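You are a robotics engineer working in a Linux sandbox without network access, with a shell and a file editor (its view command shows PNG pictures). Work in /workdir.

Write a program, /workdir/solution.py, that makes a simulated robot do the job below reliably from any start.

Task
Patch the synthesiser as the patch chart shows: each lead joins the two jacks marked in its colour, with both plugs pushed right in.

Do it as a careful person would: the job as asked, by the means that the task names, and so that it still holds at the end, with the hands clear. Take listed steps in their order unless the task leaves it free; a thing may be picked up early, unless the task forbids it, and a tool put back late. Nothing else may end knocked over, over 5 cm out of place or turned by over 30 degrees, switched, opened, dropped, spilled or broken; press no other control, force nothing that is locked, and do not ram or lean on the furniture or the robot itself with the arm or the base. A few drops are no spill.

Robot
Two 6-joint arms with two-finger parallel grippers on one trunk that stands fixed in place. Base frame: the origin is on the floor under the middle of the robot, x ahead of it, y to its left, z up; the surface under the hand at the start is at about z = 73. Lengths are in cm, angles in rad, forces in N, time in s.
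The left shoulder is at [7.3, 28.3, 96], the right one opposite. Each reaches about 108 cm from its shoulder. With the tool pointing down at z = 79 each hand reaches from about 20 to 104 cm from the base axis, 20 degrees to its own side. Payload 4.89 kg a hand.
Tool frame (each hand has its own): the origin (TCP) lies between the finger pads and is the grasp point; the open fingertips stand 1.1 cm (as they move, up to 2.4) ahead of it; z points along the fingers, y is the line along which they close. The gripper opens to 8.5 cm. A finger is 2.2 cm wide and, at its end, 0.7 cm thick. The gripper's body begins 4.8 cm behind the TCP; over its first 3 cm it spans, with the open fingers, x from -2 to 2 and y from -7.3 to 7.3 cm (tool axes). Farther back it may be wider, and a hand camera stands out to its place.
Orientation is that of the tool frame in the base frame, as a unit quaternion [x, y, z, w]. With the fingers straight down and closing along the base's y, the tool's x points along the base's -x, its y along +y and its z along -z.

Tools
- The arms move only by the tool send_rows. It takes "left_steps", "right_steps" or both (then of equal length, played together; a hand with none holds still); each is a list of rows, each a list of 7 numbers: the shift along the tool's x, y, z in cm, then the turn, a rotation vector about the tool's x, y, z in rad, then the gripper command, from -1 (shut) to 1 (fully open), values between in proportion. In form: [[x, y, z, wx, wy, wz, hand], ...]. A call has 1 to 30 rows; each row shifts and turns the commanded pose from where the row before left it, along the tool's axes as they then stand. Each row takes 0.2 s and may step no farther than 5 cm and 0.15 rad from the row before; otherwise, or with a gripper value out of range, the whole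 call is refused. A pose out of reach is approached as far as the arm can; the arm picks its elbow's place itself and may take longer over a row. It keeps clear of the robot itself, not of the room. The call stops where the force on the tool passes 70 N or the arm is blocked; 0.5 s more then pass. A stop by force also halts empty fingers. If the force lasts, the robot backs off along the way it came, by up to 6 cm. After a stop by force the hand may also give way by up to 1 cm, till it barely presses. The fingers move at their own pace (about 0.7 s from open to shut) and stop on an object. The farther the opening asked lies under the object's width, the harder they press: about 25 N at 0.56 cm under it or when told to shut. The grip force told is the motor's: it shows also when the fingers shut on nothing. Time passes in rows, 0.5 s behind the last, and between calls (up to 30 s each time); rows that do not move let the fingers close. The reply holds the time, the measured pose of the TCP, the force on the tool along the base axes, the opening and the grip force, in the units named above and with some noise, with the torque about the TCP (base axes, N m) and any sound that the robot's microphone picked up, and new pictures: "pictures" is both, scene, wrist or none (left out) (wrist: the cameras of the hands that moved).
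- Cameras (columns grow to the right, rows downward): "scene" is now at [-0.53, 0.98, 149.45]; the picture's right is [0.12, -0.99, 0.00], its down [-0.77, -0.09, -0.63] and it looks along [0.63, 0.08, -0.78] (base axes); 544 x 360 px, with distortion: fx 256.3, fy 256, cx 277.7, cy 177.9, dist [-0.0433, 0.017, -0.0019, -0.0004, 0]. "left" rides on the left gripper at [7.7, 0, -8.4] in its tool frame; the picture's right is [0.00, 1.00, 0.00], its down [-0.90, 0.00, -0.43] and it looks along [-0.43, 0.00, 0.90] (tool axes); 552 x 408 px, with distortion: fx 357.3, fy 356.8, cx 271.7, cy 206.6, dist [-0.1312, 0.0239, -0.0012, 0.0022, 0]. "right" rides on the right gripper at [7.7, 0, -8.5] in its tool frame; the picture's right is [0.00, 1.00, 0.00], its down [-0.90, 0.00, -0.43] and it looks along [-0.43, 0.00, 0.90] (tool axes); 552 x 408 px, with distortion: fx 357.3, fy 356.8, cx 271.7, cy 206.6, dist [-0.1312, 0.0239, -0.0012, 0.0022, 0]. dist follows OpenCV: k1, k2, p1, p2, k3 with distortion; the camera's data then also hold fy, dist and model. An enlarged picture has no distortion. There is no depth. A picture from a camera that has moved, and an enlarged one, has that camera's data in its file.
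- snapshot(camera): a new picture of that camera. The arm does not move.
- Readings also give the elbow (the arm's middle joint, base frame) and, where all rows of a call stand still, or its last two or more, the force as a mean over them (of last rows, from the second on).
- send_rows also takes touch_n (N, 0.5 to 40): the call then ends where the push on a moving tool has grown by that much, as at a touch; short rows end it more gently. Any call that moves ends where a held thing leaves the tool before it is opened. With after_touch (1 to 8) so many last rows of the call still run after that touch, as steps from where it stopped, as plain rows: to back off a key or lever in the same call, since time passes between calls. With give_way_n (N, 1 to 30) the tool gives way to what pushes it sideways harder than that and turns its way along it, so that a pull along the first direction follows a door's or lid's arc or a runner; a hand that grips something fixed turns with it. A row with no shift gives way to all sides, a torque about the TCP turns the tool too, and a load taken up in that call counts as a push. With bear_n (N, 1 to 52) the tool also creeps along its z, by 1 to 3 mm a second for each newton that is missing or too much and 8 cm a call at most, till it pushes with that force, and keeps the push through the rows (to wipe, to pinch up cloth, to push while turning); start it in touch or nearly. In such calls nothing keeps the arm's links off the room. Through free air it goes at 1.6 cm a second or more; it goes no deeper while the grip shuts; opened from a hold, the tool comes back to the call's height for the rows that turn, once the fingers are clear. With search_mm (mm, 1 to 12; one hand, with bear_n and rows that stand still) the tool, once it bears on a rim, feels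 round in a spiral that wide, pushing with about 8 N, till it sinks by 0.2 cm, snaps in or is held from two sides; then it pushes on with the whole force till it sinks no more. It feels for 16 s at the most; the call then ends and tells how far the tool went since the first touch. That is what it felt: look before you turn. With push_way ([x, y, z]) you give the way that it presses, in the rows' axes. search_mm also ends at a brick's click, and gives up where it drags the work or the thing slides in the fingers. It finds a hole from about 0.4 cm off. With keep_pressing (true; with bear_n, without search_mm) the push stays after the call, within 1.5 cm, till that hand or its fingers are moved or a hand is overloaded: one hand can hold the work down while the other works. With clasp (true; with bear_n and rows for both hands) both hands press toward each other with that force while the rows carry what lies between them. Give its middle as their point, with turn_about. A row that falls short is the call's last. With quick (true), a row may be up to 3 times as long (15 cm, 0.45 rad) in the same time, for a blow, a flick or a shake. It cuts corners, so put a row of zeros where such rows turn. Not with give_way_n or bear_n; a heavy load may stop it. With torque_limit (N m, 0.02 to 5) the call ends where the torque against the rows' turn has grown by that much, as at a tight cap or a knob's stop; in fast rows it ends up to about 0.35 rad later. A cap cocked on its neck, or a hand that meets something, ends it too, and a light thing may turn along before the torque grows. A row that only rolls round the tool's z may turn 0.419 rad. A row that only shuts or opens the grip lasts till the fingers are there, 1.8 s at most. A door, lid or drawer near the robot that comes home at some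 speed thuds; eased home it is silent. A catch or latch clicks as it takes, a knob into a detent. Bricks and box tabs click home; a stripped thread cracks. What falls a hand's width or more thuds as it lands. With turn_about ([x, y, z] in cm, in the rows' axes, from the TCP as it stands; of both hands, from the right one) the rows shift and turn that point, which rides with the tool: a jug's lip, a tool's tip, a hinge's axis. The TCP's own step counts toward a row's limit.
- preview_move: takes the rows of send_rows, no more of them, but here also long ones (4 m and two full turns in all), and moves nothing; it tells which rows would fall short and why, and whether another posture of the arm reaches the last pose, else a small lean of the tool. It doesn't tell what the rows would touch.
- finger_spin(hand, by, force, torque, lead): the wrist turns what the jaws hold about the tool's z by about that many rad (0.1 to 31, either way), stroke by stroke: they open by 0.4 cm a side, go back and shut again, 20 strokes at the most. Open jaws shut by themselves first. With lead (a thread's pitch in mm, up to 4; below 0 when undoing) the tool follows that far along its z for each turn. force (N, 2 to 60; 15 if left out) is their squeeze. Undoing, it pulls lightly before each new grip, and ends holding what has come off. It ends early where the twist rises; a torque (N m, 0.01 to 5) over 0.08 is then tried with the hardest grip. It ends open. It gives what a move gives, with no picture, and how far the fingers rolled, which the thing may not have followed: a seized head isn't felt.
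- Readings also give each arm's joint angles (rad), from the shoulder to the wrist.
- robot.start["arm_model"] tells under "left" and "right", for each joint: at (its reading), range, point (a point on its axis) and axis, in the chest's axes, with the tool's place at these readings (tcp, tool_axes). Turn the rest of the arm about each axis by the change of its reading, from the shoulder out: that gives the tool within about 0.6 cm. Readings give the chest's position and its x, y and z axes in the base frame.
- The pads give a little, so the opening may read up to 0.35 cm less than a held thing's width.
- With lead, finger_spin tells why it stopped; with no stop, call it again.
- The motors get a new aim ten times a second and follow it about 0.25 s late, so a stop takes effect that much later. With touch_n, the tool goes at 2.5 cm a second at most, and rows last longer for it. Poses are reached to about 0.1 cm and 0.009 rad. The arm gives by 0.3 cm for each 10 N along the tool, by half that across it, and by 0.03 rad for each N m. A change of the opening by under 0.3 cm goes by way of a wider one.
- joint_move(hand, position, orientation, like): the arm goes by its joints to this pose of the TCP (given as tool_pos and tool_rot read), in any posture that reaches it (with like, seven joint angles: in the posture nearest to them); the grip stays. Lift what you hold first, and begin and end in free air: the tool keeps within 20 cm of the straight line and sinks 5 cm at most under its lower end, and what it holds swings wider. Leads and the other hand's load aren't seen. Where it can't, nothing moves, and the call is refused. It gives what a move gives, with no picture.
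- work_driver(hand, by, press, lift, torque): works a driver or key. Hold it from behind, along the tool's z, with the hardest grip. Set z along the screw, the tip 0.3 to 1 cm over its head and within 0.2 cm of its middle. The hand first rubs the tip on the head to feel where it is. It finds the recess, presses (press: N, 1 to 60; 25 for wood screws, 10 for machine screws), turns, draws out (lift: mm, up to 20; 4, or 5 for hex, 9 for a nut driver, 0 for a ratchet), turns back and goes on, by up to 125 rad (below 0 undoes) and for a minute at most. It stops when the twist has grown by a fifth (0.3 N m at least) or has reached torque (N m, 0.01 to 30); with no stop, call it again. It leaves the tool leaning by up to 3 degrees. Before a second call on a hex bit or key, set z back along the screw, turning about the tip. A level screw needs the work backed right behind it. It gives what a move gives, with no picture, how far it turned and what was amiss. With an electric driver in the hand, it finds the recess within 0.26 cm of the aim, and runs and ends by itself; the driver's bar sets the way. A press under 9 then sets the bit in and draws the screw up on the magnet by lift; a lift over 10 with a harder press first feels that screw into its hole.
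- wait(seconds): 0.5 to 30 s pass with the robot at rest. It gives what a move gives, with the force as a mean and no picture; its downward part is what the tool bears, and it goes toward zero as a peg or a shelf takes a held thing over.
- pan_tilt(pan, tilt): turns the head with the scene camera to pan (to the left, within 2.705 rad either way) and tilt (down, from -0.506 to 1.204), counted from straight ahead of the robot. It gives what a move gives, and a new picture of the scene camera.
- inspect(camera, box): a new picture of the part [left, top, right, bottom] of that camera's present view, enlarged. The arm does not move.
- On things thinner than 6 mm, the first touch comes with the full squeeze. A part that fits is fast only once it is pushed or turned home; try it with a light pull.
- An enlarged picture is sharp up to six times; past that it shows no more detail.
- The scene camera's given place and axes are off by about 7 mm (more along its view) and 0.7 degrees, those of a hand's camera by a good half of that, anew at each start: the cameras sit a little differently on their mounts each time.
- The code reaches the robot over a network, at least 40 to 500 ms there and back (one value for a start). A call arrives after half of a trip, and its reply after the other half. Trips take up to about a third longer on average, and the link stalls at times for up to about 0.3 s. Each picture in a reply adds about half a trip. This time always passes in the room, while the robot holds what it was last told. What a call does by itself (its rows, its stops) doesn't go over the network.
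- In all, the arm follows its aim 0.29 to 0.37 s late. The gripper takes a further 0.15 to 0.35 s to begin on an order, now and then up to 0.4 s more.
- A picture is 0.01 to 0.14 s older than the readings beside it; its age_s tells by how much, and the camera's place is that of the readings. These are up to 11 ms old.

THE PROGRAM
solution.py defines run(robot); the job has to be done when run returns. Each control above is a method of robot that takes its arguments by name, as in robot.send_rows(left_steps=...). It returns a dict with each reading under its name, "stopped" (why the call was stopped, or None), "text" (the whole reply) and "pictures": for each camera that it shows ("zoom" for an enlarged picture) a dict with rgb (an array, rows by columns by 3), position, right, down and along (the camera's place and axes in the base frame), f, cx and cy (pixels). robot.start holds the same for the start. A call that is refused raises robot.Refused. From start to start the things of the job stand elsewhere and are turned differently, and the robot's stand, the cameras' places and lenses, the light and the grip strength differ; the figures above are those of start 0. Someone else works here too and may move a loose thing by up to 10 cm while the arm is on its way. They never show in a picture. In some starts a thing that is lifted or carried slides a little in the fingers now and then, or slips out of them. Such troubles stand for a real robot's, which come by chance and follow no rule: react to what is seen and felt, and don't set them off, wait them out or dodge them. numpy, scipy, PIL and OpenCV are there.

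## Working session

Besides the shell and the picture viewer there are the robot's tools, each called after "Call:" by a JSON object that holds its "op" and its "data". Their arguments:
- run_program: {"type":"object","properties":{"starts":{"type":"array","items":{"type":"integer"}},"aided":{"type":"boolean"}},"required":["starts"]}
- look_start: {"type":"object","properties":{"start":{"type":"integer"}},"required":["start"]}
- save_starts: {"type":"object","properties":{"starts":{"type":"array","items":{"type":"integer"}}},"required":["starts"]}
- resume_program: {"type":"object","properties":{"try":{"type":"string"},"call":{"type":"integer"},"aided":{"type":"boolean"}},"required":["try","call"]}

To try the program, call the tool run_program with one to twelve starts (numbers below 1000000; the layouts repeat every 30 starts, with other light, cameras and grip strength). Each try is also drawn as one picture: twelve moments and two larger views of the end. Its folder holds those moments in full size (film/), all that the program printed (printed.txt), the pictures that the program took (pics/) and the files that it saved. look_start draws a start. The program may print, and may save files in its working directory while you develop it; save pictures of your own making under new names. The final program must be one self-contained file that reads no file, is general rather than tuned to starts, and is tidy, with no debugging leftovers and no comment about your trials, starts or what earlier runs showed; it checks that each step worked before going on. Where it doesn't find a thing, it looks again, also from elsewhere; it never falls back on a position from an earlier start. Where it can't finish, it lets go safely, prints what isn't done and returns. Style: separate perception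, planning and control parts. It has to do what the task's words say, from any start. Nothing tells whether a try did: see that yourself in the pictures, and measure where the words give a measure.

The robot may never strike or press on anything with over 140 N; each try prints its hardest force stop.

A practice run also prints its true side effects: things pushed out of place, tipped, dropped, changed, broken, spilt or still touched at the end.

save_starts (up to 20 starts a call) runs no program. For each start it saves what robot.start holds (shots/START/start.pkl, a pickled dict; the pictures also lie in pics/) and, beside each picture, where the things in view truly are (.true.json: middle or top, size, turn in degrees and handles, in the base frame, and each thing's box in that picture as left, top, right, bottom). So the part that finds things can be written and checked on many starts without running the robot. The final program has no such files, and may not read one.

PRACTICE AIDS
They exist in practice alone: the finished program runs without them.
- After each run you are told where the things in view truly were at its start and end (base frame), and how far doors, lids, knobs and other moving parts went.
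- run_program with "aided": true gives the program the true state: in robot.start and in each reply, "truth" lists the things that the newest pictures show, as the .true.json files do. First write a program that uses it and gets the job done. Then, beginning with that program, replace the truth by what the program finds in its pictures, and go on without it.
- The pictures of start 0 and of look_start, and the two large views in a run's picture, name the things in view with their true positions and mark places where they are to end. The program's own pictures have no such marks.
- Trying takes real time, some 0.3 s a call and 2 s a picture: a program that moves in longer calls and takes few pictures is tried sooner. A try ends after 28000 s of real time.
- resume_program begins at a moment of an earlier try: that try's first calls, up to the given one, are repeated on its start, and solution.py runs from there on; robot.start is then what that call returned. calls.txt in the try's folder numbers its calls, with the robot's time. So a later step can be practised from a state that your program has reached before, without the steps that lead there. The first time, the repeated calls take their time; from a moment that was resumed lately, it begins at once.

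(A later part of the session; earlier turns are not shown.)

View /workdir/v/sc0.png

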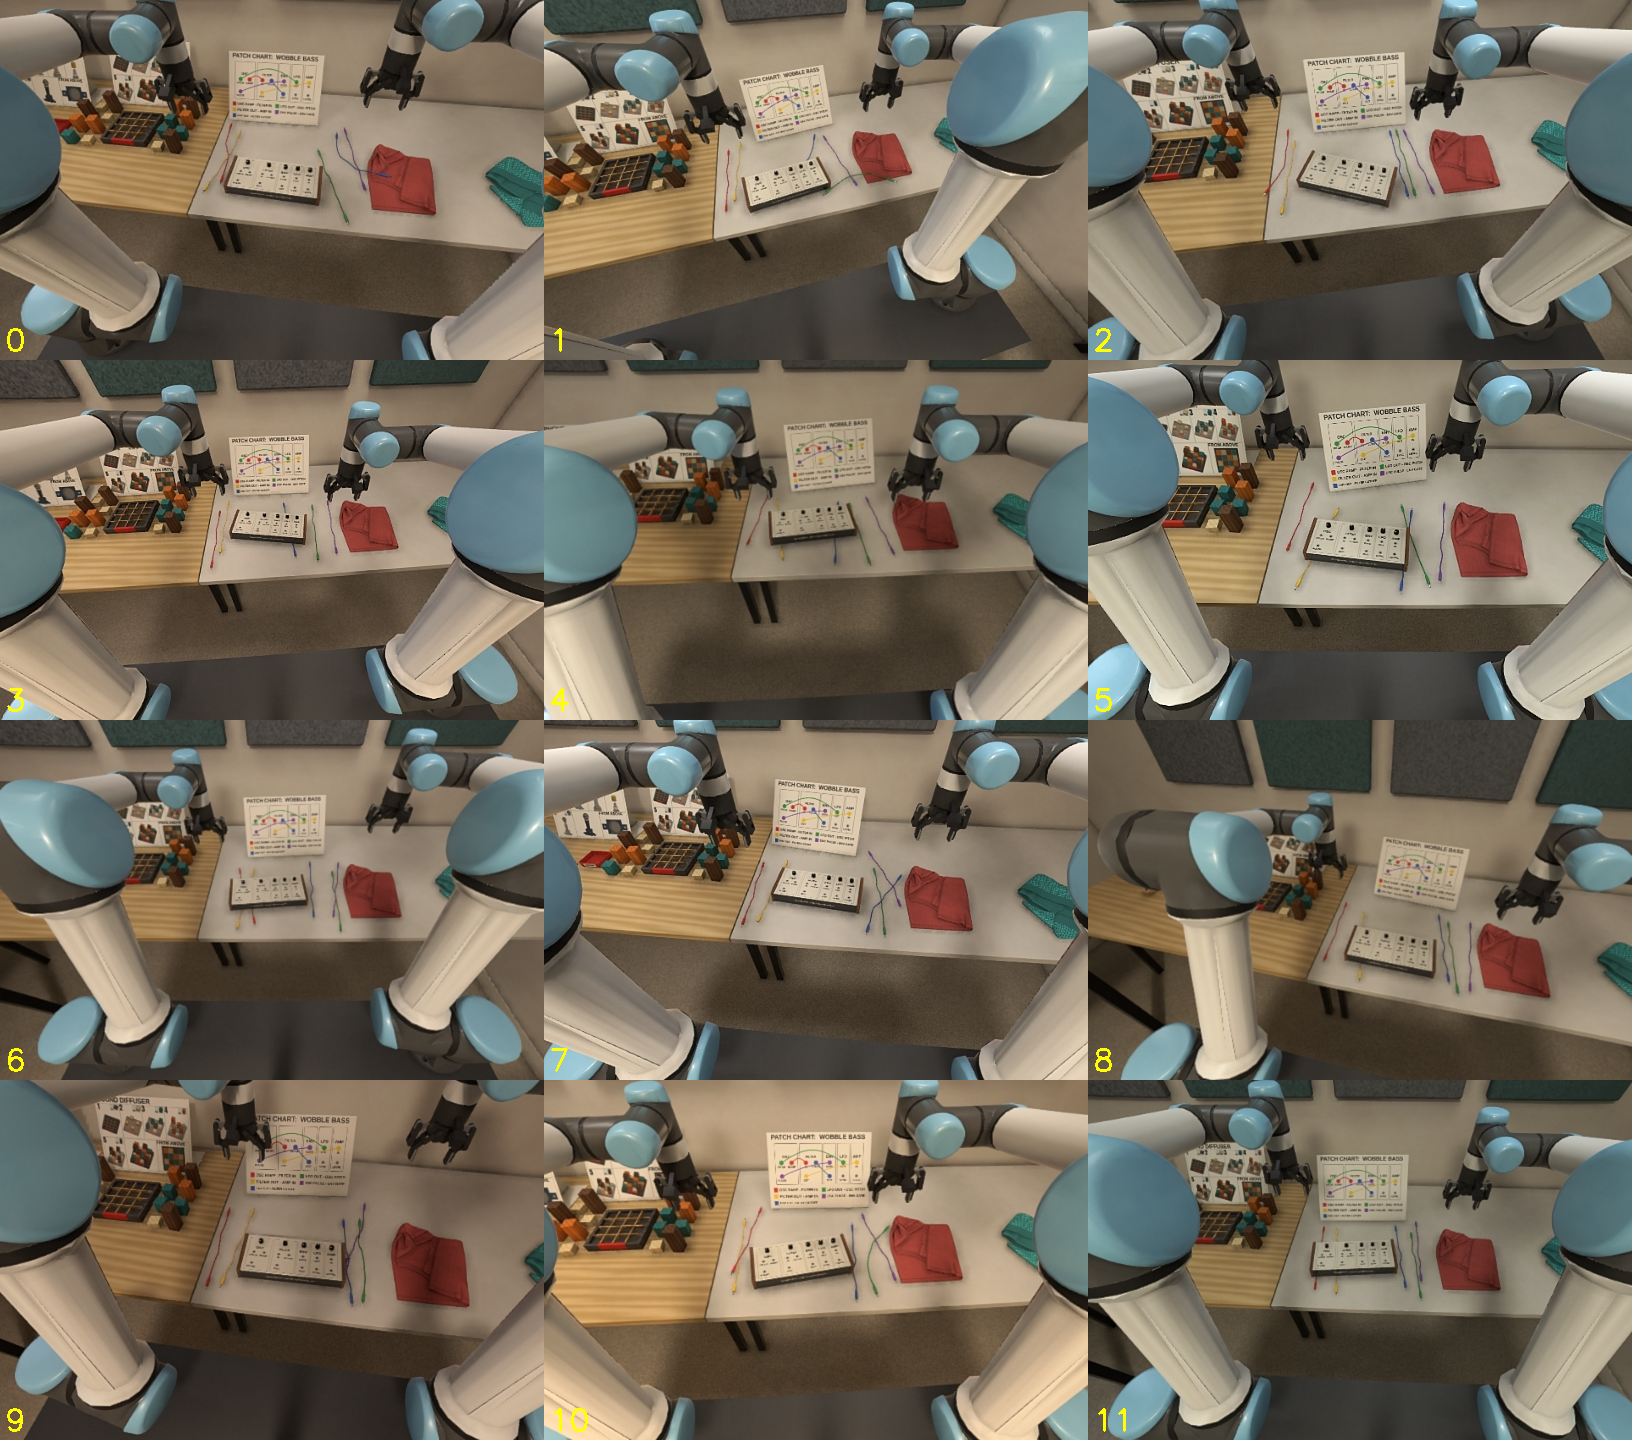

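View /workdir/v/sc1.png

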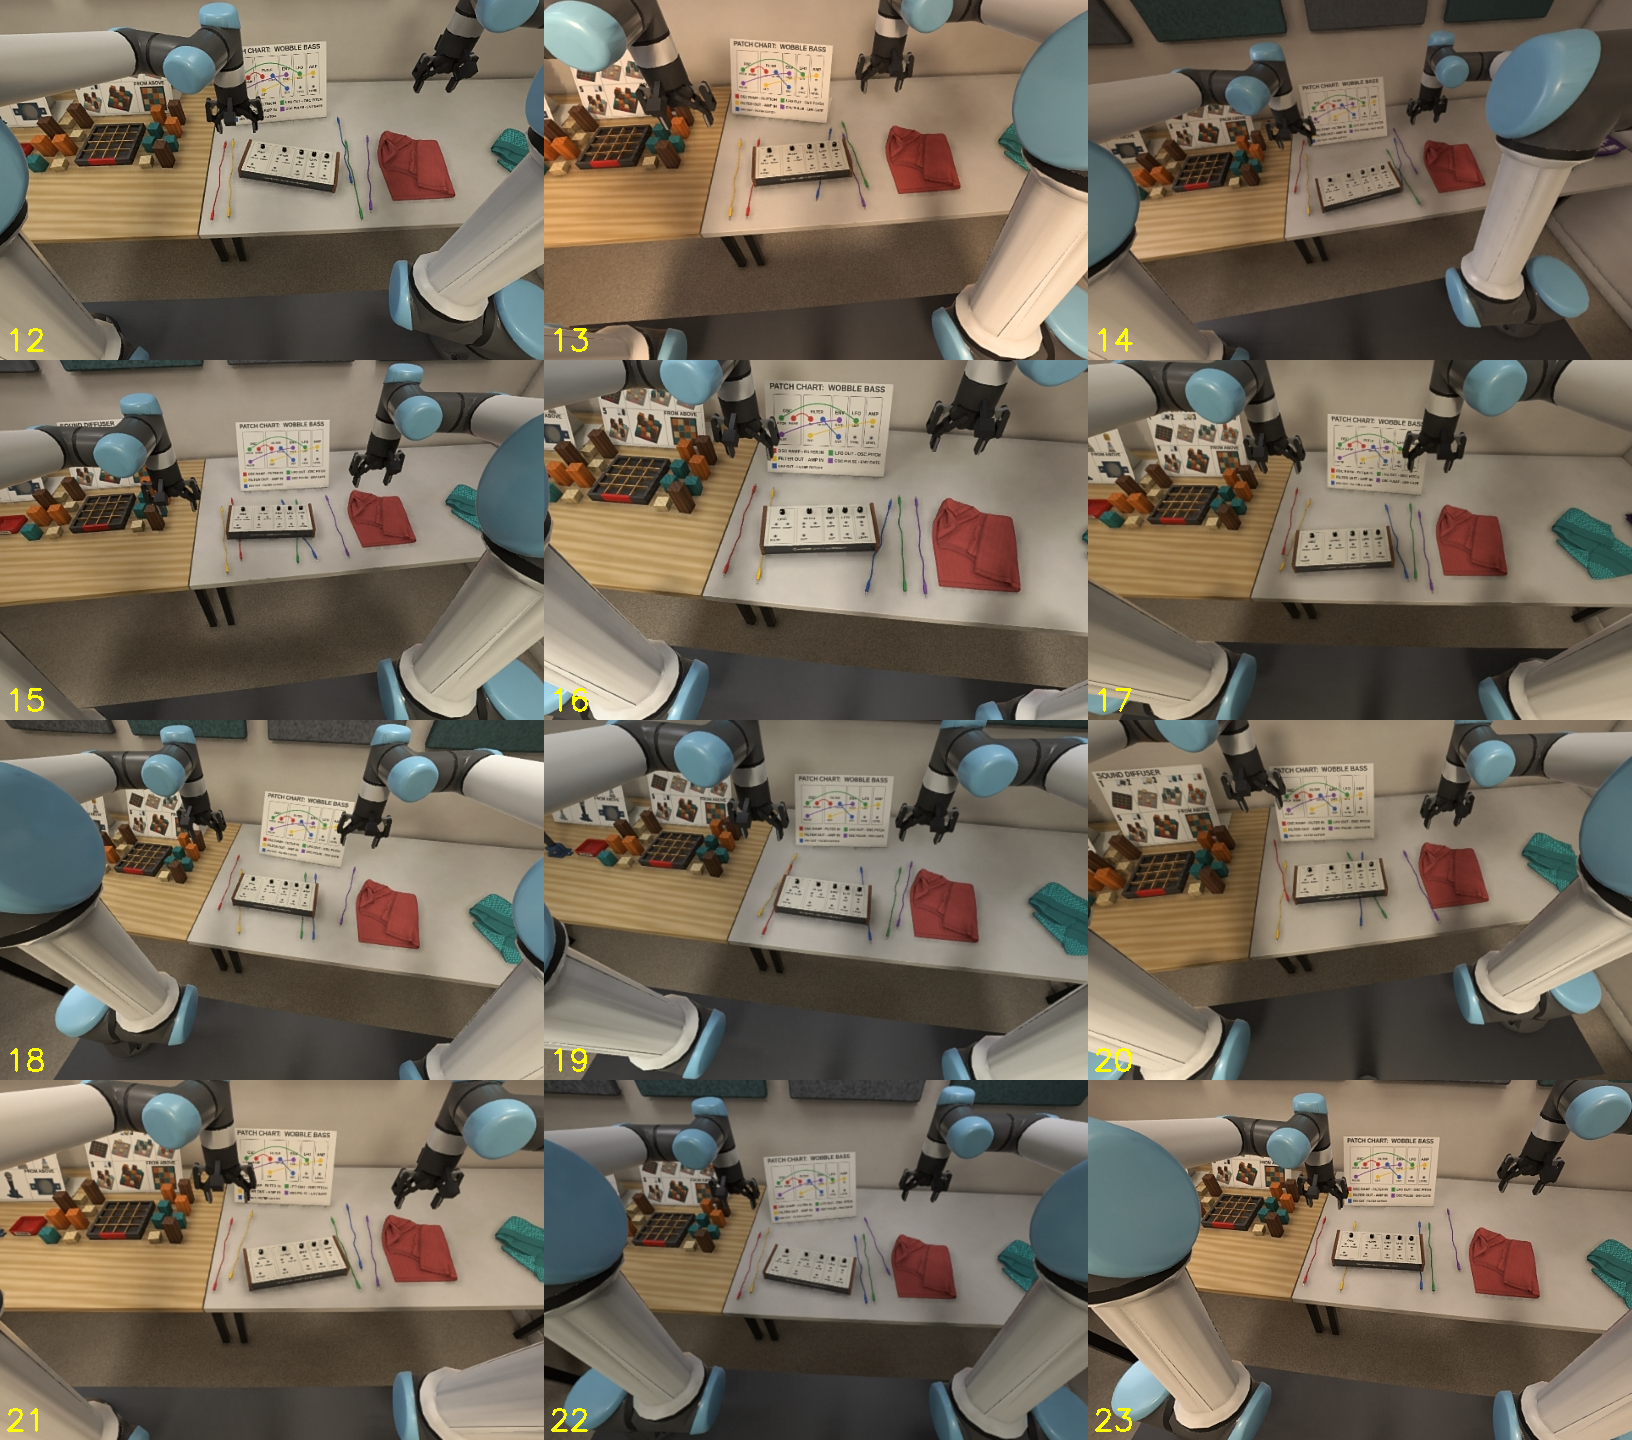

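View /workdir/v/sc2.png

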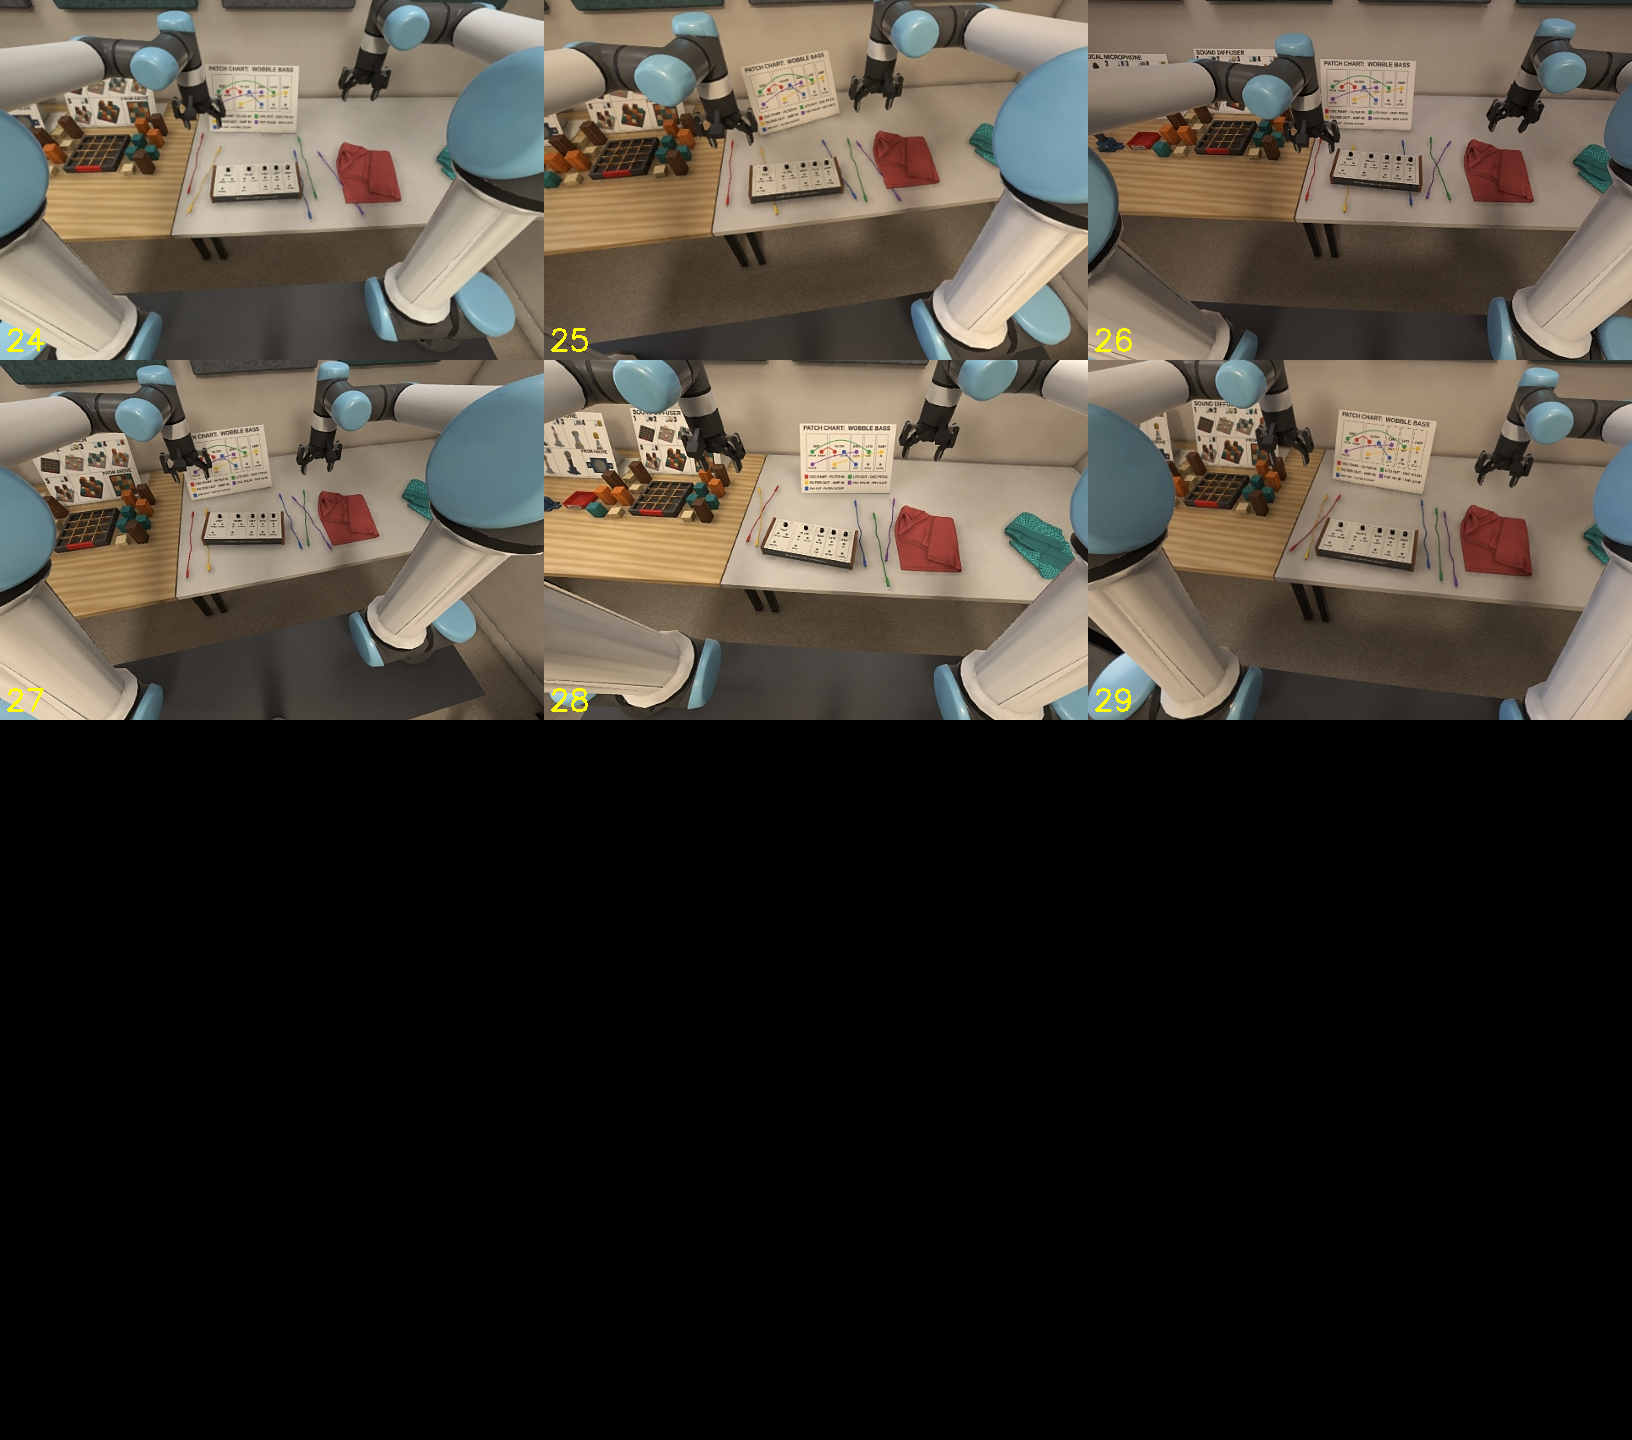

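```bash
cd /workdir; python3 -c "
import json,glob
for s in range(30):
    T={}
    L=[]
    for c in ['scene','left','right']:
        for t in json.load(open(f'shots/{s}/pics/000_{c}.true.json'))['things']:
            k=(t['name'],tuple(t['centre']))
            if k not in T: T[k]=t
    print(s,' | '.join(f\"{k[0].replace(' patch plug','').replace('synthesiser ','')[:3]} {k[1][0]:.0f},{k[1][1]:.0f},{k[1][2]}\"+(f\" t{t['tilt']}\" if t.get('tilt',90)!=90 else '') for k,t in T.items() if 'lead' not in k[0]))
    names=set(k[0] for k in T)
print(names)
"
```

```text
0 red 58,30,73.5 | red 90,34,73.5 | yel 53,35,73.5 | yel 85,29,73.5 | blu 67,-33,74.2 t88 | blu 89,-15,73.5 | gre 46,-17,73.5 | gre 78,-7,73.5 | pur 61,-24,73.5 | pur 93,-19,73.5 | osc 64,20,78.7
1 red 54,23,73.5 | red 86,23,73.5 | yel 58,20,73.5 | yel 90,17,73.5 | blu 87,-21,73.5 | gre 51,-18,73.5 | gre 50,-47,73.6 t86 | pur 53,-31,73.5 | pur 85,-26,73.5 | osc 62,9,78.7 | fil 63,1,78.7
2 red 56,29,73.5 | red 88,23,73.5 | yel 47,22,73.5 | yel 80,20,73.5 | blu 48,-23,73.5 | blu 81,-23,73.5 | gre 48,-25,73.5 | gre 81,-26,73.5 | pur 48,-32,73.5 | pur 81,-29,73.5 | amp 56,-15,78.7
3 red 54,24,73.5 | red 87,24,73.5 | yel 62,21,73.5 | yel 95,20,73.5 | blu 58,-12,73.5 | blu 90,-10,73.5 | gre 55,-22,73.5 | gre 87,-25,73.5 | pur 58,-30,73.5 | pur 90,-34,73.5 | amp 75,-15,78.7
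4 red 73,24,73.5 | red 106,19,73.5 | yel 66,10,73.5 | yel 98,14,73.5 | blu 63,-9,73.5 | blu 95,-13,73.5 | gre 62,-22,73.5 | gre 94,-19,73.5 | pur 66,-32,73.5 | pur 98,-27,73.5 | osc 84,10,78.7
5 red 53,27,73.5 | red 85,23,73.5 | yel 39,22,73.5 | yel 70,11,73.5 | blu 38,-11,73.5 t91 | blu 70,-18,73.5 | gre 40,-20,73.5 | gre 72,-14,73.5 | pur 41,-24,73.5 | pur 73,-31,73.5 | osc 59,13,78.7
6 red 81,20,73.5 | yel 80,13,73.5 | blu 53,-15,73.5 | blu 86,-17,73.5 | gre 79,-28,73.5 | pur 54,-24,73.5 t89 | pur 85,-32,73.5 | osc 68,16,78.7 | fil 68,8,78.7 | ext 72,48,78.2 t0 | red 69,-45,74.0
7 red 54,35,73.5 | red 87,36,73.5 | yel 56,30,73.5 | yel 88,25,73.5 | blu 54,-10,73.5 | blu 83,-25,73.5 | gre 54,-17,73.5 | gre 87,-15,73.5 | pur 68,-23,73.5 | pur 99,-13,73.5 | red 74,-40,74.0
8 red 52,29,73.5 | red 85,30,73.5 | yel 47,14,73.5 | yel 79,20,73.5 | blu 52,-19,73.5 | blu 85,-16,73.5 | gre 48,-22,73.5 | gre 81,-20,73.5 | pur 50,-26,73.5 | pur 83,-30,73.5 | ext 72,48,78.2 t0
9 red 39,29,73.5 | red 72,30,73.5 | yel 40,25,73.5 | yel 73,21,73.5 | blu 39,-17,73.5 | blu 72,-15,73.5 | gre 40,-21,73.5 | gre 73,-21,73.5 | pur 51,-15,73.5 t87 | pur 82,-23,73.5 | osc 55,14,78.7
10 red 60,27,73.5 t88 | red 92,20,73.5 | yel 52,25,73.5 | yel 85,26,73.5 | blu 47,-15,73.5 | blu 80,-18,73.5 | gre 49,-22,73.5 | gre 78,-32,73.5 | pur 54,-29,73.5 | pur 86,-24,73.5 | osc 64,14,78.7
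11 red 51,23,73.5 | red 84,25,73.5 | yel 50,15,73.5 | yel 82,18,73.5 | blu 53,-12,73.5 | blu 86,-9,73.5 | gre 48,-17,73.5 | gre 81,-16,73.5 | pur 56,-18,73.5 | pur 89,-19,73.5 | red 69,-40,74.0
12 red 43,19,73.5 | red 76,18,73.5 | yel 44,14,73.5 | yel 76,15,73.5 | blu 56,-29,73.5 | blu 88,-30,73.5 | gre 41,-29,73.5 | gre 74,-31,73.5 | pur 44,-33,73.5 | pur 76,-40,73.5 | osc 69,2,78.7
13 red 48,19,73.5 | red 81,18,73.5 | yel 48,24,73.5 | yel 81,25,73.5 | blu 53,-4,73.5 | blu 85,-12,73.5 | gre 56,-21,73.5 | gre 89,-17,73.5 | pur 48,-19,73.5 | pur 81,-17,73.5 | amp 72,-12,78.7
14 red 64,20,73.5 | red 96,17,73.5 | yel 52,14,73.5 | yel 84,15,73.5 | blu 57,-26,73.5 | blu 89,-31,73.5 | gre 81,-26,73.5 | pur 65,-36,73.5 | pur 98,-34,73.5 | osc 62,4,78.7 | amp 66,-20,78.7
15 red 62,5,73.5 | red 95,8,73.5 | yel 57,10,73.5 | yel 89,13,73.5 | blu 60,-22,73.5 | blu 92,-14,73.5 | gre 58,-16,73.5 | gre 91,-20,73.5 | pur 59,-35,73.5 | pur 92,-35,73.5 | amp 81,-20,78.7
16 red 40,34,73.5 | red 73,33,73.5 | yel 39,24,73.5 | yel 72,26,73.5 | blu 39,-7,73.5 | blu 71,-14,73.5 | gre 40,-17,73.5 | gre 73,-17,73.5 | pur 40,-22,73.5 | pur 72,-22,73.5 | osc 59,20,78.7
17 red 50,31,73.5 | red 82,32,73.5 | yel 43,30,73.5 | yel 75,26,73.5 | blu 41,-13,73.5 | blu 73,-7,73.5 | gre 41,-16,73.5 | gre 74,-18,73.5 | pur 37,-21,73.5 | pur 70,-21,73.5 | osc 54,20,78.7
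18 red 54,36,73.5 | red 87,36,73.5 | yel 44,24,73.5 | yel 76,32,73.5 | blu 46,-4,73.5 | blu 79,-3,73.5 | gre 46,0,73.5 | gre 79,1,73.5 | pur 54,-15,73.5 | pur 86,-22,73.5 | osc 68,24,78.7
19 red 42,26,73.5 | red 74,23,73.5 | yel 49,30,73.5 | yel 81,23,73.5 | blu 44,-11,73.5 t91 | blu 77,-7,73.5 | gre 46,-17,73.5 | gre 78,-23,73.5 | pur 51,-21,73.5 | pur 83,-29,73.5 | amp 61,-6,78.7
20 red 54,21,73.6 t87 | red 86,29,73.5 | yel 38,24,73.5 | yel 71,23,73.5 | blu 39,-5,73.5 | blu 72,-9,73.5 | gre 41,-14,73.5 | gre 73,-4,73.5 | pur 38,-32,73.5 | pur 70,-28,73.5 | red 59,-45,74.0
21 red 49,20,73.5 | red 82,18,73.5 | yel 54,15,73.5 | yel 86,10,73.5 | blu 58,-31,73.5 | blu 91,-32,73.5 | gre 50,-28,73.5 | gre 82,-24,73.5 | pur 51,-35,73.5 | pur 84,-39,73.5 | osc 61,5,78.7
22 red 44,34,73.5 | red 76,33,73.5 | yel 47,30,73.5 | yel 79,30,73.5 | blu 44,-14,73.5 | blu 77,-11,73.5 | gre 45,-17,73.5 | gre 78,-16,73.5 | pur 58,-24,73.5 | pur 90,-17,73.5 | osc 63,18,78.7
23 red 50,30,73.5 | red 82,30,73.5 | yel 48,16,73.5 | yel 81,16,73.5 | blu 52,-12,73.5 | blu 85,-12,73.5 | gre 52,-16,73.5 | gre 84,-16,73.5 | pur 62,-26,73.5 | pur 95,-25,73.5 | osc 69,16,78.7
24 red 55,30,73.5 | red 88,29,73.5 | yel 46,28,73.5 | yel 78,20,73.5 | blu 42,-16,73.5 | blu 75,-14,73.5 | gre 51,-20,73.5 | gre 84,-17,73.5 | pur 42,-36,73.5 t89 | pur 74,-25,73.5 | osc 61,14,78.7
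25 red 59,24,73.5 | red 91,25,73.5 | yel 52,6,73.5 | yel 84,11,73.5 | blu 55,-23,73.5 | blu 87,-16,73.5 | gre 53,-27,73.5 | gre 86,-28,73.5 | pur 52,-39,73.5 t89 | pur 83,-32,73.5 | osc 68,9,78.7
26 red 55,25,73.5 | red 88,25,73.5 | yel 51,11,73.5 | yel 84,10,73.5 | blu 55,-13,73.5 | blu 88,-12,73.5 | gre 58,-27,73.5 | gre 90,-25,73.5 | pur 58,-19,73.5 | pur 88,-32,73.5 | red 74,-50,74.0
27 red 45,24,73.5 | red 78,22,73.5 | yel 46,16,73.5 | yel 79,16,73.5 | blu 49,-23,73.5 | blu 82,-21,73.5 | gre 50,-26,73.5 | gre 82,-34,73.5 | pur 46,-35,73.5 | pur 78,-28,73.5 t89 | osc 69,9,78.7
28 red 57,33,73.5 | red 89,27,73.5 | yel 55,29,73.5 | yel 87,35,73.5 | blu 48,-13,73.5 | blu 81,-10,73.5 | gre 40,-21,73.5 | gre 73,-18,73.5 | pur 51,-21,73.5 | pur 83,-28,73.5 | osc 61,18,78.7
29 red 59,35,73.5 | red 90,24,73.5 | yel 56,29,73.5 | yel 89,29,73.5 | blu 57,-14,73.5 | blu 90,-12,73.5 | gre 53,-18,73.5 | gre 86,-18,73.5 | pur 51,-22,73.5 | pur 84,-21,73.5 | red 74,-40,74.0
{'blue patch plug', 'green patch lead', 'yellow patch plug', 'yellow patch lead', 'red patch lead', 'red t-shirt', 'purple patch plug', 'blue patch lead', 'purple patch lead', 'green patch plug', 'red patch plug'}
```

```bash
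cd /workdir; python3 -c "
import pickle, numpy as np, cv2
ims=[]
for s in [3,15,20,6]:
    d=pickle.load(open(f'shots/{s}/start.pkl','rb'))
    ims.append(np.hstack([d['pictures'][c]['rgb'] for c in ['right','left']]))
cv2.imwrite('v/a.png',np.vstack(ims)[:,:,::-1])
"
```

```text
(no output)
```

View /workdir/v/a.png

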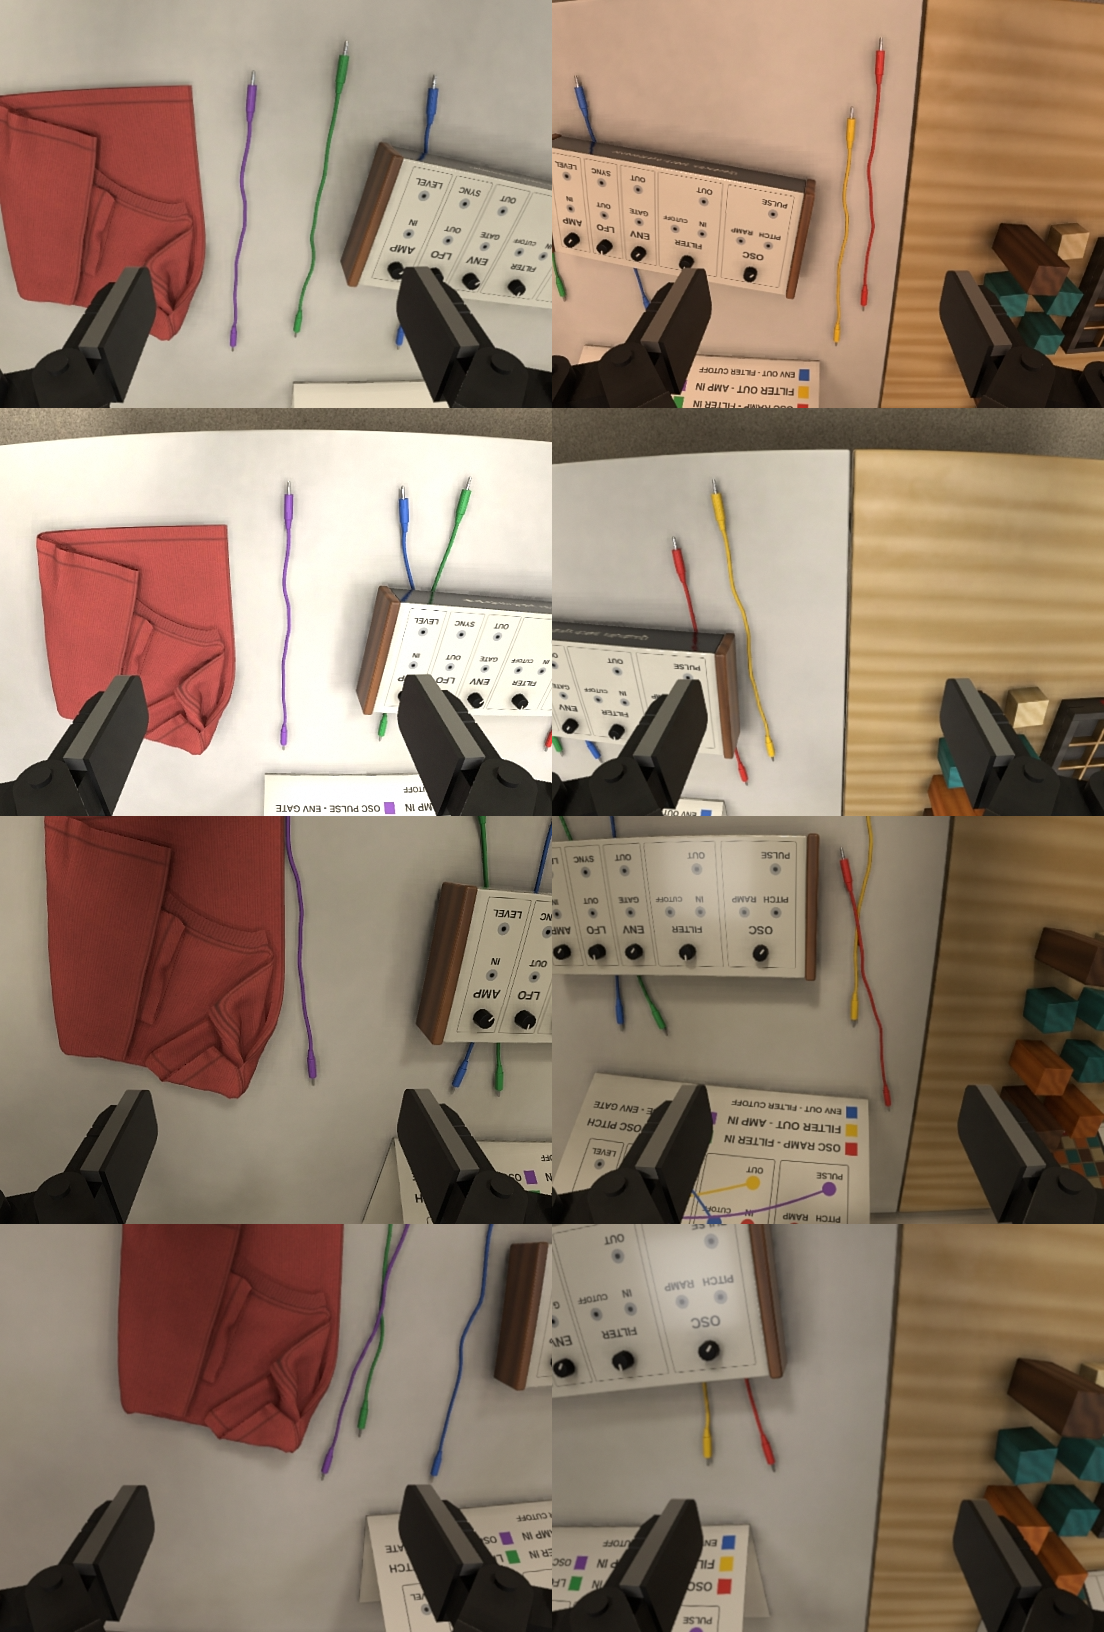

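```bash
cd /workdir; cat > lib0.py <<'EOF'
import numpy as np, cv2, pickle, os, sys
from scipy.spatial.transform import Rotation as Rot
def unit(v):
    v=np.asarray(v,float); return v/np.linalg.norm(v)
def frame(z,xhint):
    z=unit(z); x=np.asarray(xhint,float); x=unit(x-z*(x@z)); return np.column_stack([x,np.cross(z,x),z])
class Bot:
    def __init__(s,robot):
        s.r=robot; s.last=robot.start; s.n=0; s.log=[]
        s.grip={h:(1.0 if robot.start[h+'_finger_gap']>8 else -1.0) for h in('left','right')}
    def note(s,rep,tag=''):
        s.last=rep; s.log.append((tag,rep)); return rep
    def save(s): pickle.dump(s.log,open('log.pkl','wb'))
    def pose(s,h): return np.array(s.last[h+'_tool_pos']),Rot.from_quat(s.last[h+'_tool_rot']).as_matrix()
    def rows(s,p0,R0,p1,R1,g,step=4.0,turn=0.14):
        rv=Rot.from_matrix(R0.T@R1).as_rotvec()
        n=max(1,int(np.ceil(max(np.linalg.norm(p1-p0)/step,np.linalg.norm(rv)/turn))))
        out=[];R=R0
        for i in range(n):
            out.append([*map(float,R.T@(p1-p0)/n),*map(float,rv/n),float(g)]); R=R@Rot.from_rotvec(rv/n).as_matrix()
        return out
    def move(s,h,p=None,R=None,g=None,step=4.0,turn=0.14,tag='',hold=0,**kw):
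        p0,R0=s.pose(h)
        p=p0 if p is None else np.asarray(p,float); R=R0 if R is None else R
        if g is not None: s.grip[h]=g
        rows=s.rows(p0,R0,p,R,s.grip[h],step,turn)+[[0]*6+[s.grip[h]]]*hold
        while rows:
            k=dict(kw)
            if len(rows)>30: k.pop('pictures',None)
            rep=s.note(s.r.send_rows(**{h+'_steps':rows[:30]},**k),tag); rows=rows[30:]
            if rep['stopped']: print('STOP',rep['stopped']); break
        p1,R1=s.pose(h)
        print(tag,h,'t',rep['time_s'],'err',np.round(p1-p,2),np.round(Rot.from_matrix(R.T@R1).as_rotvec(),4),'F',rep[h+'_force'],'gap',rep[h+'_finger_gap'],rep[h+'_gripper_force'])
        return rep
    def snap(s,c,tag=''): return s.note(s.r.snapshot(camera=c),tag)
    def zoom(s,c,box,tag=''): return s.note(s.r.inspect(camera=c,box=box),tag)
def tool(az,tilt):
    """tool pointing toward azimuth az by tilt from straight down, camera on the back (under) side for tilt>0"""
    return Rot.from_euler('z',az,degrees=True).as_matrix()@Rot.from_euler('y',-tilt,degrees=True).as_matrix()@np.diag([-1.,1,-1])
EOF
cat > solution.py <<'EOF'
import sys; sys.path.insert(0,'/workdir')
from lib0 import *
def run(robot):
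    print(os.getcwd(), os.listdir('.'))
    b=Bot(robot)
    for t in robot.start['truth']: print(t)
    r=b.zoom('scene',[225,50,335,135],'chart'); print(r['text']); print({k:(v if k!='rgb' else v.shape) for k,v in r['pictures']['zoom'].items()})
    b.zoom('scene',[210,125,330,215],'synth')
    b.move('left',[55,40,110])
    r=b.move('right',[76,-5,98],tool(0,-20),pictures='wrist'); print(r['text'])
    b.move('right',[72,-17,86],tool(0,-20),pictures='wrist')
    b.move('right',[60,-19,92],tool(0,40))
    b.move('right',[64,-19,79],tool(0,30),pictures='both')
    r=b.zoom('right',[176,70,376,220],'z'); print({k:(v if k!='rgb' else v.shape) for k,v in r['pictures']['zoom'].items()})
    b.move('right',[64,-19,90],tool(0,30),g=-0.8,pictures='both',hold=4)
    b.save()
EOF
```

```text
(no output)
```

Call:
{"op": "run_program", "data": {"starts": [15], "aided": true}}

```text
start 15: the program crashed; ended at 1 s after 2 calls; force stops 0; side effects: none; picture: runs/003_start15/film.png
truly, at the start (base frame, cm): red patch lead middle [78.6, 6.6, 73.2]; red patch plug middle [62.3, 5.1, 73.5], turned 97.0 degrees; red patch plug middle [94.8, 8.4, 73.5], turned -105.0 degrees; yellow patch lead middle [73.1, 11.5, 73.2]; yellow patch plug middle [56.7, 10.1, 73.5], turned -89.0 degrees; yellow patch plug middle [89.4, 12.9, 73.5], turned 97.0 degrees; blue patch lead middle [75.4, -17.9, 73.3]; blue patch plug middle [59.6, -22.2, 73.5], turned -81.0 degrees; blue patch plug middle [91.5, -14.2, 73.5], turned 102.0 degrees; green patch lead middle [74.4, -18.6, 73.3]; green patch plug middle [58.4, -15.6, 73.5], turned 84.0 degrees; green patch plug middle [90.6, -20.4, 73.5], turned -91.0 degrees; purple patch lead middle [75.7, -34.7, 73.2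]; purple patch plug middle [59.3, -34.6, 73.5], turned -93.0 degrees; purple patch plug middle [92.1, -34.7, 73.5], turned 91.0 degrees; synthesiser amplifier knob middle [80.8, -20.4, 78.7], turned to 0.0 degrees (shut 0.0, open 280.0)
truly, at the end (base frame, cm): red patch lead middle [78.6, 6.6, 73.2]; red patch plug middle [62.3, 5.1, 73.5], turned 97.0 degrees; red patch plug middle [94.8, 8.4, 73.5], turned -105.0 degrees; yellow patch lead middle [73.1, 11.5, 73.2]; yellow patch plug middle [56.7, 10.1, 73.5], turned -89.0 degrees; yellow patch plug middle [89.4, 12.9, 73.5], turned 97.0 degrees; blue patch lead middle [75.4, -17.9, 73.3]; blue patch plug middle [59.6, -22.2, 73.5], turned -81.0 degrees; blue patch plug middle [91.5, -14.2, 73.5], turned 102.0 degrees; green patch lead middle [74.4, -18.6, 73.3]; green patch plug middle [58.4, -15.6, 73.5], turned 84.0 degrees; green patch plug middle [90.6, -20.4, 73.5], turned -91.0 degrees; purple patch lead middle [75.7, -34.7, 73.2]; purple patch plug middle [59.3, -34.6, 73.5], turned -93.0 degrees; purple patch plug middle [92.1, -34.7, 73.5], turned 91.0 degrees; synthesiser amplifier knob middle [80.8, -20.4, 78.7], turned to 0.0 degrees (shut 0.0, open 280.0)
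truly, parts that move: synthesiser amplifier knob turns from 0 (shut) to 280 (open) degrees: 0 at the start, 0 to 0 on the way, 0 at the end
 [75.4, -17.9, 73.3], 'corners': [[61.8, -21.8, 73.5], [61.8, -21.8, 73.5], [89.2, -14.6, 73.5], [89.2, -14.6, 73.5]], 'top_z': 73.5}
{'name': 'blue patch plug', 'centre': [59.6, -22.2, 73.5], 'size': [1.0, 1.0, 5.0], 'yaw': -81.0, 'tilt': 90, 'foot_top_z': [72.9, 74.0]}
{'name': 'blue patch plug', 'centre': [91.5, -14.2, 73.5], 'size': [1.0, 1.0, 5.0], 'yaw': 102.0, 'tilt': 90, 'foot_top_z': [73.0, 74.0]}
{'name': 'green patch lead', 'centre': [74.4, -18.6, 73.3], 'corners': [[60.7, -15.8, 73.5], [88.3, -20.4, 73.5], [88.3, -20.4, 73.5], [60.7, -15.8, 73.5]], 'top_z': 73.5}
{'name': 'green patch plug', 'centre': [58.4, -15.6, 73.5], 'size': [1.0, 1.0, 5.0], 'yaw': 84.0, 'tilt': 90, 'foot_top_z': [72.9, 74.1]}
{'name': 'green patch plug', 'centre': [90.6, -20.4, 73.5], 'size': [1.0, 1.0, 5.0], 'yaw': -91.0, 'tilt': 90, 'foot_top_z': [72.9, 74.1]}
{'name': 'purple patch lead', 'centre': [75.7, -34.7, 73.2], 'corners': [[61.6, -34.6, 73.5], [61.6, -34.6, 73.5], [89.8, -34.7, 73.5], [89.8, -34.7, 73.5]], 'top_z': 73.5}
{'name': 'purple patch plug', 'centre': [59.3, -34.6, 73.5], 'size': [1.0, 1.0, 5.0], 'yaw': -93.0, 'tilt': 90, 'foot_top_z': [73.0, 74.0]}
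{'name': 'purple patch plug', 'centre': [92.1, -34.7, 73.5], 'size': [1.0, 1.0, 5.0], 'yaw': 91.0, 'tilt': 90, 'foot_top_z': [73.0, 74.0]}
{'name': 'synthesiser amplifier knob', 'centre': [80.8, -20.4, 78.7], 'handles': [[80.8, -20.4, 78.8]], 'moves': 'turns', 'axis': [0.0, 0.0, -1.0], 'pivot': [80.8, -20.4, 78.0], 'now': 0.0, 'shut_open': [0.0, 280.0]}
4.16 times; it has an f, cx and cy of its own
{'position': array([ -0.19,  -1.06, 149.96]), 'right': array([-0.1241, -0.9923,  0.    ]), 'down': array([-0.7309,  0.0914, -0.6764]), 'along': array([ 0.6711, -0.0839, -0.7366]), 'f': 1092.4, 'cx': 262.0, 'cy': 536.9, 'age_s': 0.125, 'rgb': (358, 544, 3)}
Traceback (most recent call last):
  File "solution.py", line 9, in run
    b.move('left',[55,40,110])
    ~~~~~~^^^^^^^^^^^^^^^^^^^^
  File "/workdir/lib0.py", line 23, in move
    p0,R0=s.pose(h)
          ~~~~~~^^^
  File "/workdir/lib0.py", line 14, in pose
    def pose(s,h): return np.array(s.last[h+'_tool_pos']),Rot.from_quat(s.last[h+'_tool_rot']).as_matrix()
                                   ~~~~~~^^^^^^^^^^^^^^^
KeyError: 'left_tool_pos'
```

```bash
cd /workdir; sed -i 's/        s.last=rep; s.log.append((tag,rep)); return rep/        s.last={**s.last,**rep}; s.log.append((tag,rep)); return rep/' lib0.py; sed -i "/for t in robot.start/d" solution.py; head -2 runs/003_start15/printed.txt | cut -c1-300; ls runs/003_start15
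```

```text
/workdir/runs/003_start15 ['.link', 'solution.py', 'printed.txt', 'pics']
{'name': 'red patch lead', 'centre': [78.6, 6.6, 73.2], 'corners': [[64.5, 5.2, 73.5], [64.5, 5.2, 73.5], [92.6, 8.2, 73.5], [92.6, 8.2, 73.5]], 'top_z': 73.5}
calls.txt
film
film.png
pics
printed.txt
solution.py
```

Call:
{"op": "run_program", "data": {"starts": [15]}}

```text
start 15: the program ran to its end; ended at 15 s after 9 calls; force stops 0; side effects: none; picture: runs/004_start15/film.png
truly, at the start (base frame, cm): red patch lead middle [78.6, 6.6, 73.2]; red patch plug middle [62.3, 5.1, 73.5], turned 97.0 degrees; red patch plug middle [94.8, 8.4, 73.5], turned -105.0 degrees; yellow patch lead middle [73.1, 11.5, 73.2]; yellow patch plug middle [56.7, 10.1, 73.5], turned -89.0 degrees; yellow patch plug middle [89.4, 12.9, 73.5], turned 97.0 degrees; blue patch lead middle [75.4, -17.9, 73.3]; blue patch plug middle [59.6, -22.2, 73.5], turned -81.0 degrees; blue patch plug middle [91.5, -14.2, 73.5], turned 102.0 degrees; green patch lead middle [74.4, -18.6, 73.3]; green patch plug middle [58.4, -15.6, 73.5], turned 84.0 degrees; green patch plug middle [90.6, -20.4, 73.5], turned -91.0 degrees; purple patch lead middle [75.7, -34.7, 73.2]; purple patch plug middle [59.3, -34.6, 73.5], turned -93.0 degrees; purple patch plug middle [92.1, -34.7, 73.5], turned 91.0 degrees; synthesiser amplifier knob middle [80.8, -20.4, 78.7], turned to 0.0 degrees (shut 0.0, open 280.0)
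truly, at the end (base frame, cm): red patch lead middle [78.6, 6.6, 73.2]; red patch plug middle [62.3, 5.1, 73.5], turned 97.0 degrees; red patch plug middle [94.8, 8.4, 73.5], turned -105.0 degrees; yellow patch lead middle [73.1, 11.5, 73.2]; yellow patch plug middle [56.7, 10.1, 73.5], turned -89.0 degrees; yellow patch plug middle [89.4, 12.9, 73.5], turned 97.0 degrees; blue patch lead middle [75.4, -17.9, 73.3]; blue patch plug middle [59.6, -22.2, 73.5], turned -81.0 degrees; blue patch plug middle [91.5, -14.2, 73.5], turned 102.0 degrees; green patch lead middle [74.4, -18.6, 73.3]; green patch plug middle [58.4, -15.6, 73.5], turned 84.0 degrees; green patch plug middle [90.6, -20.4, 73.5], turned -91.0 degrees; purple patch lead middle [75.7, -34.7, 73.2]; purple patch plug middle [59.3, -34.6, 73.5], turned -93.0 degrees; purple patch plug middle [92.1, -34.7, 73.5], turned 91.0 degrees; synthesiser amplifier knob middle [80.8, -20.4, 78.7], turned to 0.0 degrees (shut 0.0, open 280.0)
truly, parts that move: synthesiser amplifier knob turns from 0 (shut) to 280 (open) degrees: 0 at the start, 0 to 0 on the way, 0 at the end; synthesiser filter knob turns from 0 (shut) to 280 (open) degrees: 140 at the start, 140 to 140 on the way, 140 at the end; synthesiser modulator knob turns from 0 (shut) to 280 (open) degrees: 140 at the start, 140 to 140 on the way, 140 at the end
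/workdir/runs/004_start15 ['.link', 'solution.py', 'printed.txt', 'pics']
4.16 times; it has an f, cx and cy of its own
{'position': array([ -0.19,  -1.06, 149.96]), 'right': array([-0.1241, -0.9923,  0.    ]), 'down': array([-0.7309,  0.0914, -0.6764]), 'along': array([ 0.6711, -0.0839, -0.7366]), 'f': 1092.4, 'cx': 262.0, 'cy': 536.9, 'age_s': 0.135, 'rgb': (358, 544, 3)}
 left t 2.6 err [-0.1  -0.05 -0.12] [ 0.004 -0.002  0.   ] F [0.1, 0.5, 0.2] gap 8.53 0.1
 right t 5.6 err [-0.13  0.01  0.06] [ 0.0003 -0.0013 -0.002 ] F [0.0, -0.4, 0.3] gap 8.52 0.0
time_s: 5.6
left_tool_pos: [54.9, 39.97, 109.88]
left_tool_rot: [-0.001, 1.0, 0.0, 0.0]
left_force: [0.4, 0.0, 0.0]
left_torque: [-0.03, -0.01, 0.0]
left_finger_gap: 8.53
left_gripper_force: 0.0
left_joint angles: [-0.236, -0.044, 0.0, 1.726, 1.682, 1.571, -0.236]
left_elbow: [4.28, 40.89, 138.58]
right_tool_pos: [75.87, -4.99, 98.06]
right_tool_rot: [-0.001, 0.985, 0.0, -0.173]
right_force: [0.0, -0.4, 0.3]
right_torque: [-0.01, -0.01, -0.03]
right_finger_gap: 8.52
right_gripper_force: 0.0
right_joint angles: [0.286, 1.087, 0.0, 0.271, 1.023, 1.475, 0.269]
right_elbow: [41.84, -30.68, 115.79]
right joints allow a turn about the tool's z of: [2.793, -3.316]
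chest position: [-0.02, 0.02, 95.99]
chest axes: [[1.0, 0.0001, 0.0], [-0.0001, 1.0, -0.0001], [0.0, 0.0001, 1.0]]
head pan, tilt: [-0.124, 0.827]
 right t 7.5 err [ 0.1   0.07 -0.19] [-0.0036  0.0029 -0.0027] F [-0.3, 0.1, 0.4] gap 8.52 0.0
 right t 10.2 err [-0.07  0.01  0.24] [0.0077 0.0002 0.0036] F [-0.5, 0.0, 0.5] gap 8.52 0.1
 right t 11.8 err [-0.05  0.04 -0.05] [-0.0019 -0.0003  0.0005] F [-0.1, -0.1, 0.6] gap 8.52 0.0
{'position': array([ 53.06, -19.05,  82.34]), 'right': array([5.0e-04, 1.0e+00, 1.8e-03]), 'down': array([ 0.5663, -0.0018,  0.8242]), 'along': array([ 8.242e-01,  6.000e-04, -5.663e-01]), 'f': 950.0, 'cx': 264.7, 'cy': 374.5, 'age_s': 0.102, 'rgb': (411, 552, 3)}
 right t 14.5 err [0.07 0.04 0.01] [-0.0019 -0.0047  0.0005] F [0.0, -0.3, -0.7] gap 0.81 0.0
```

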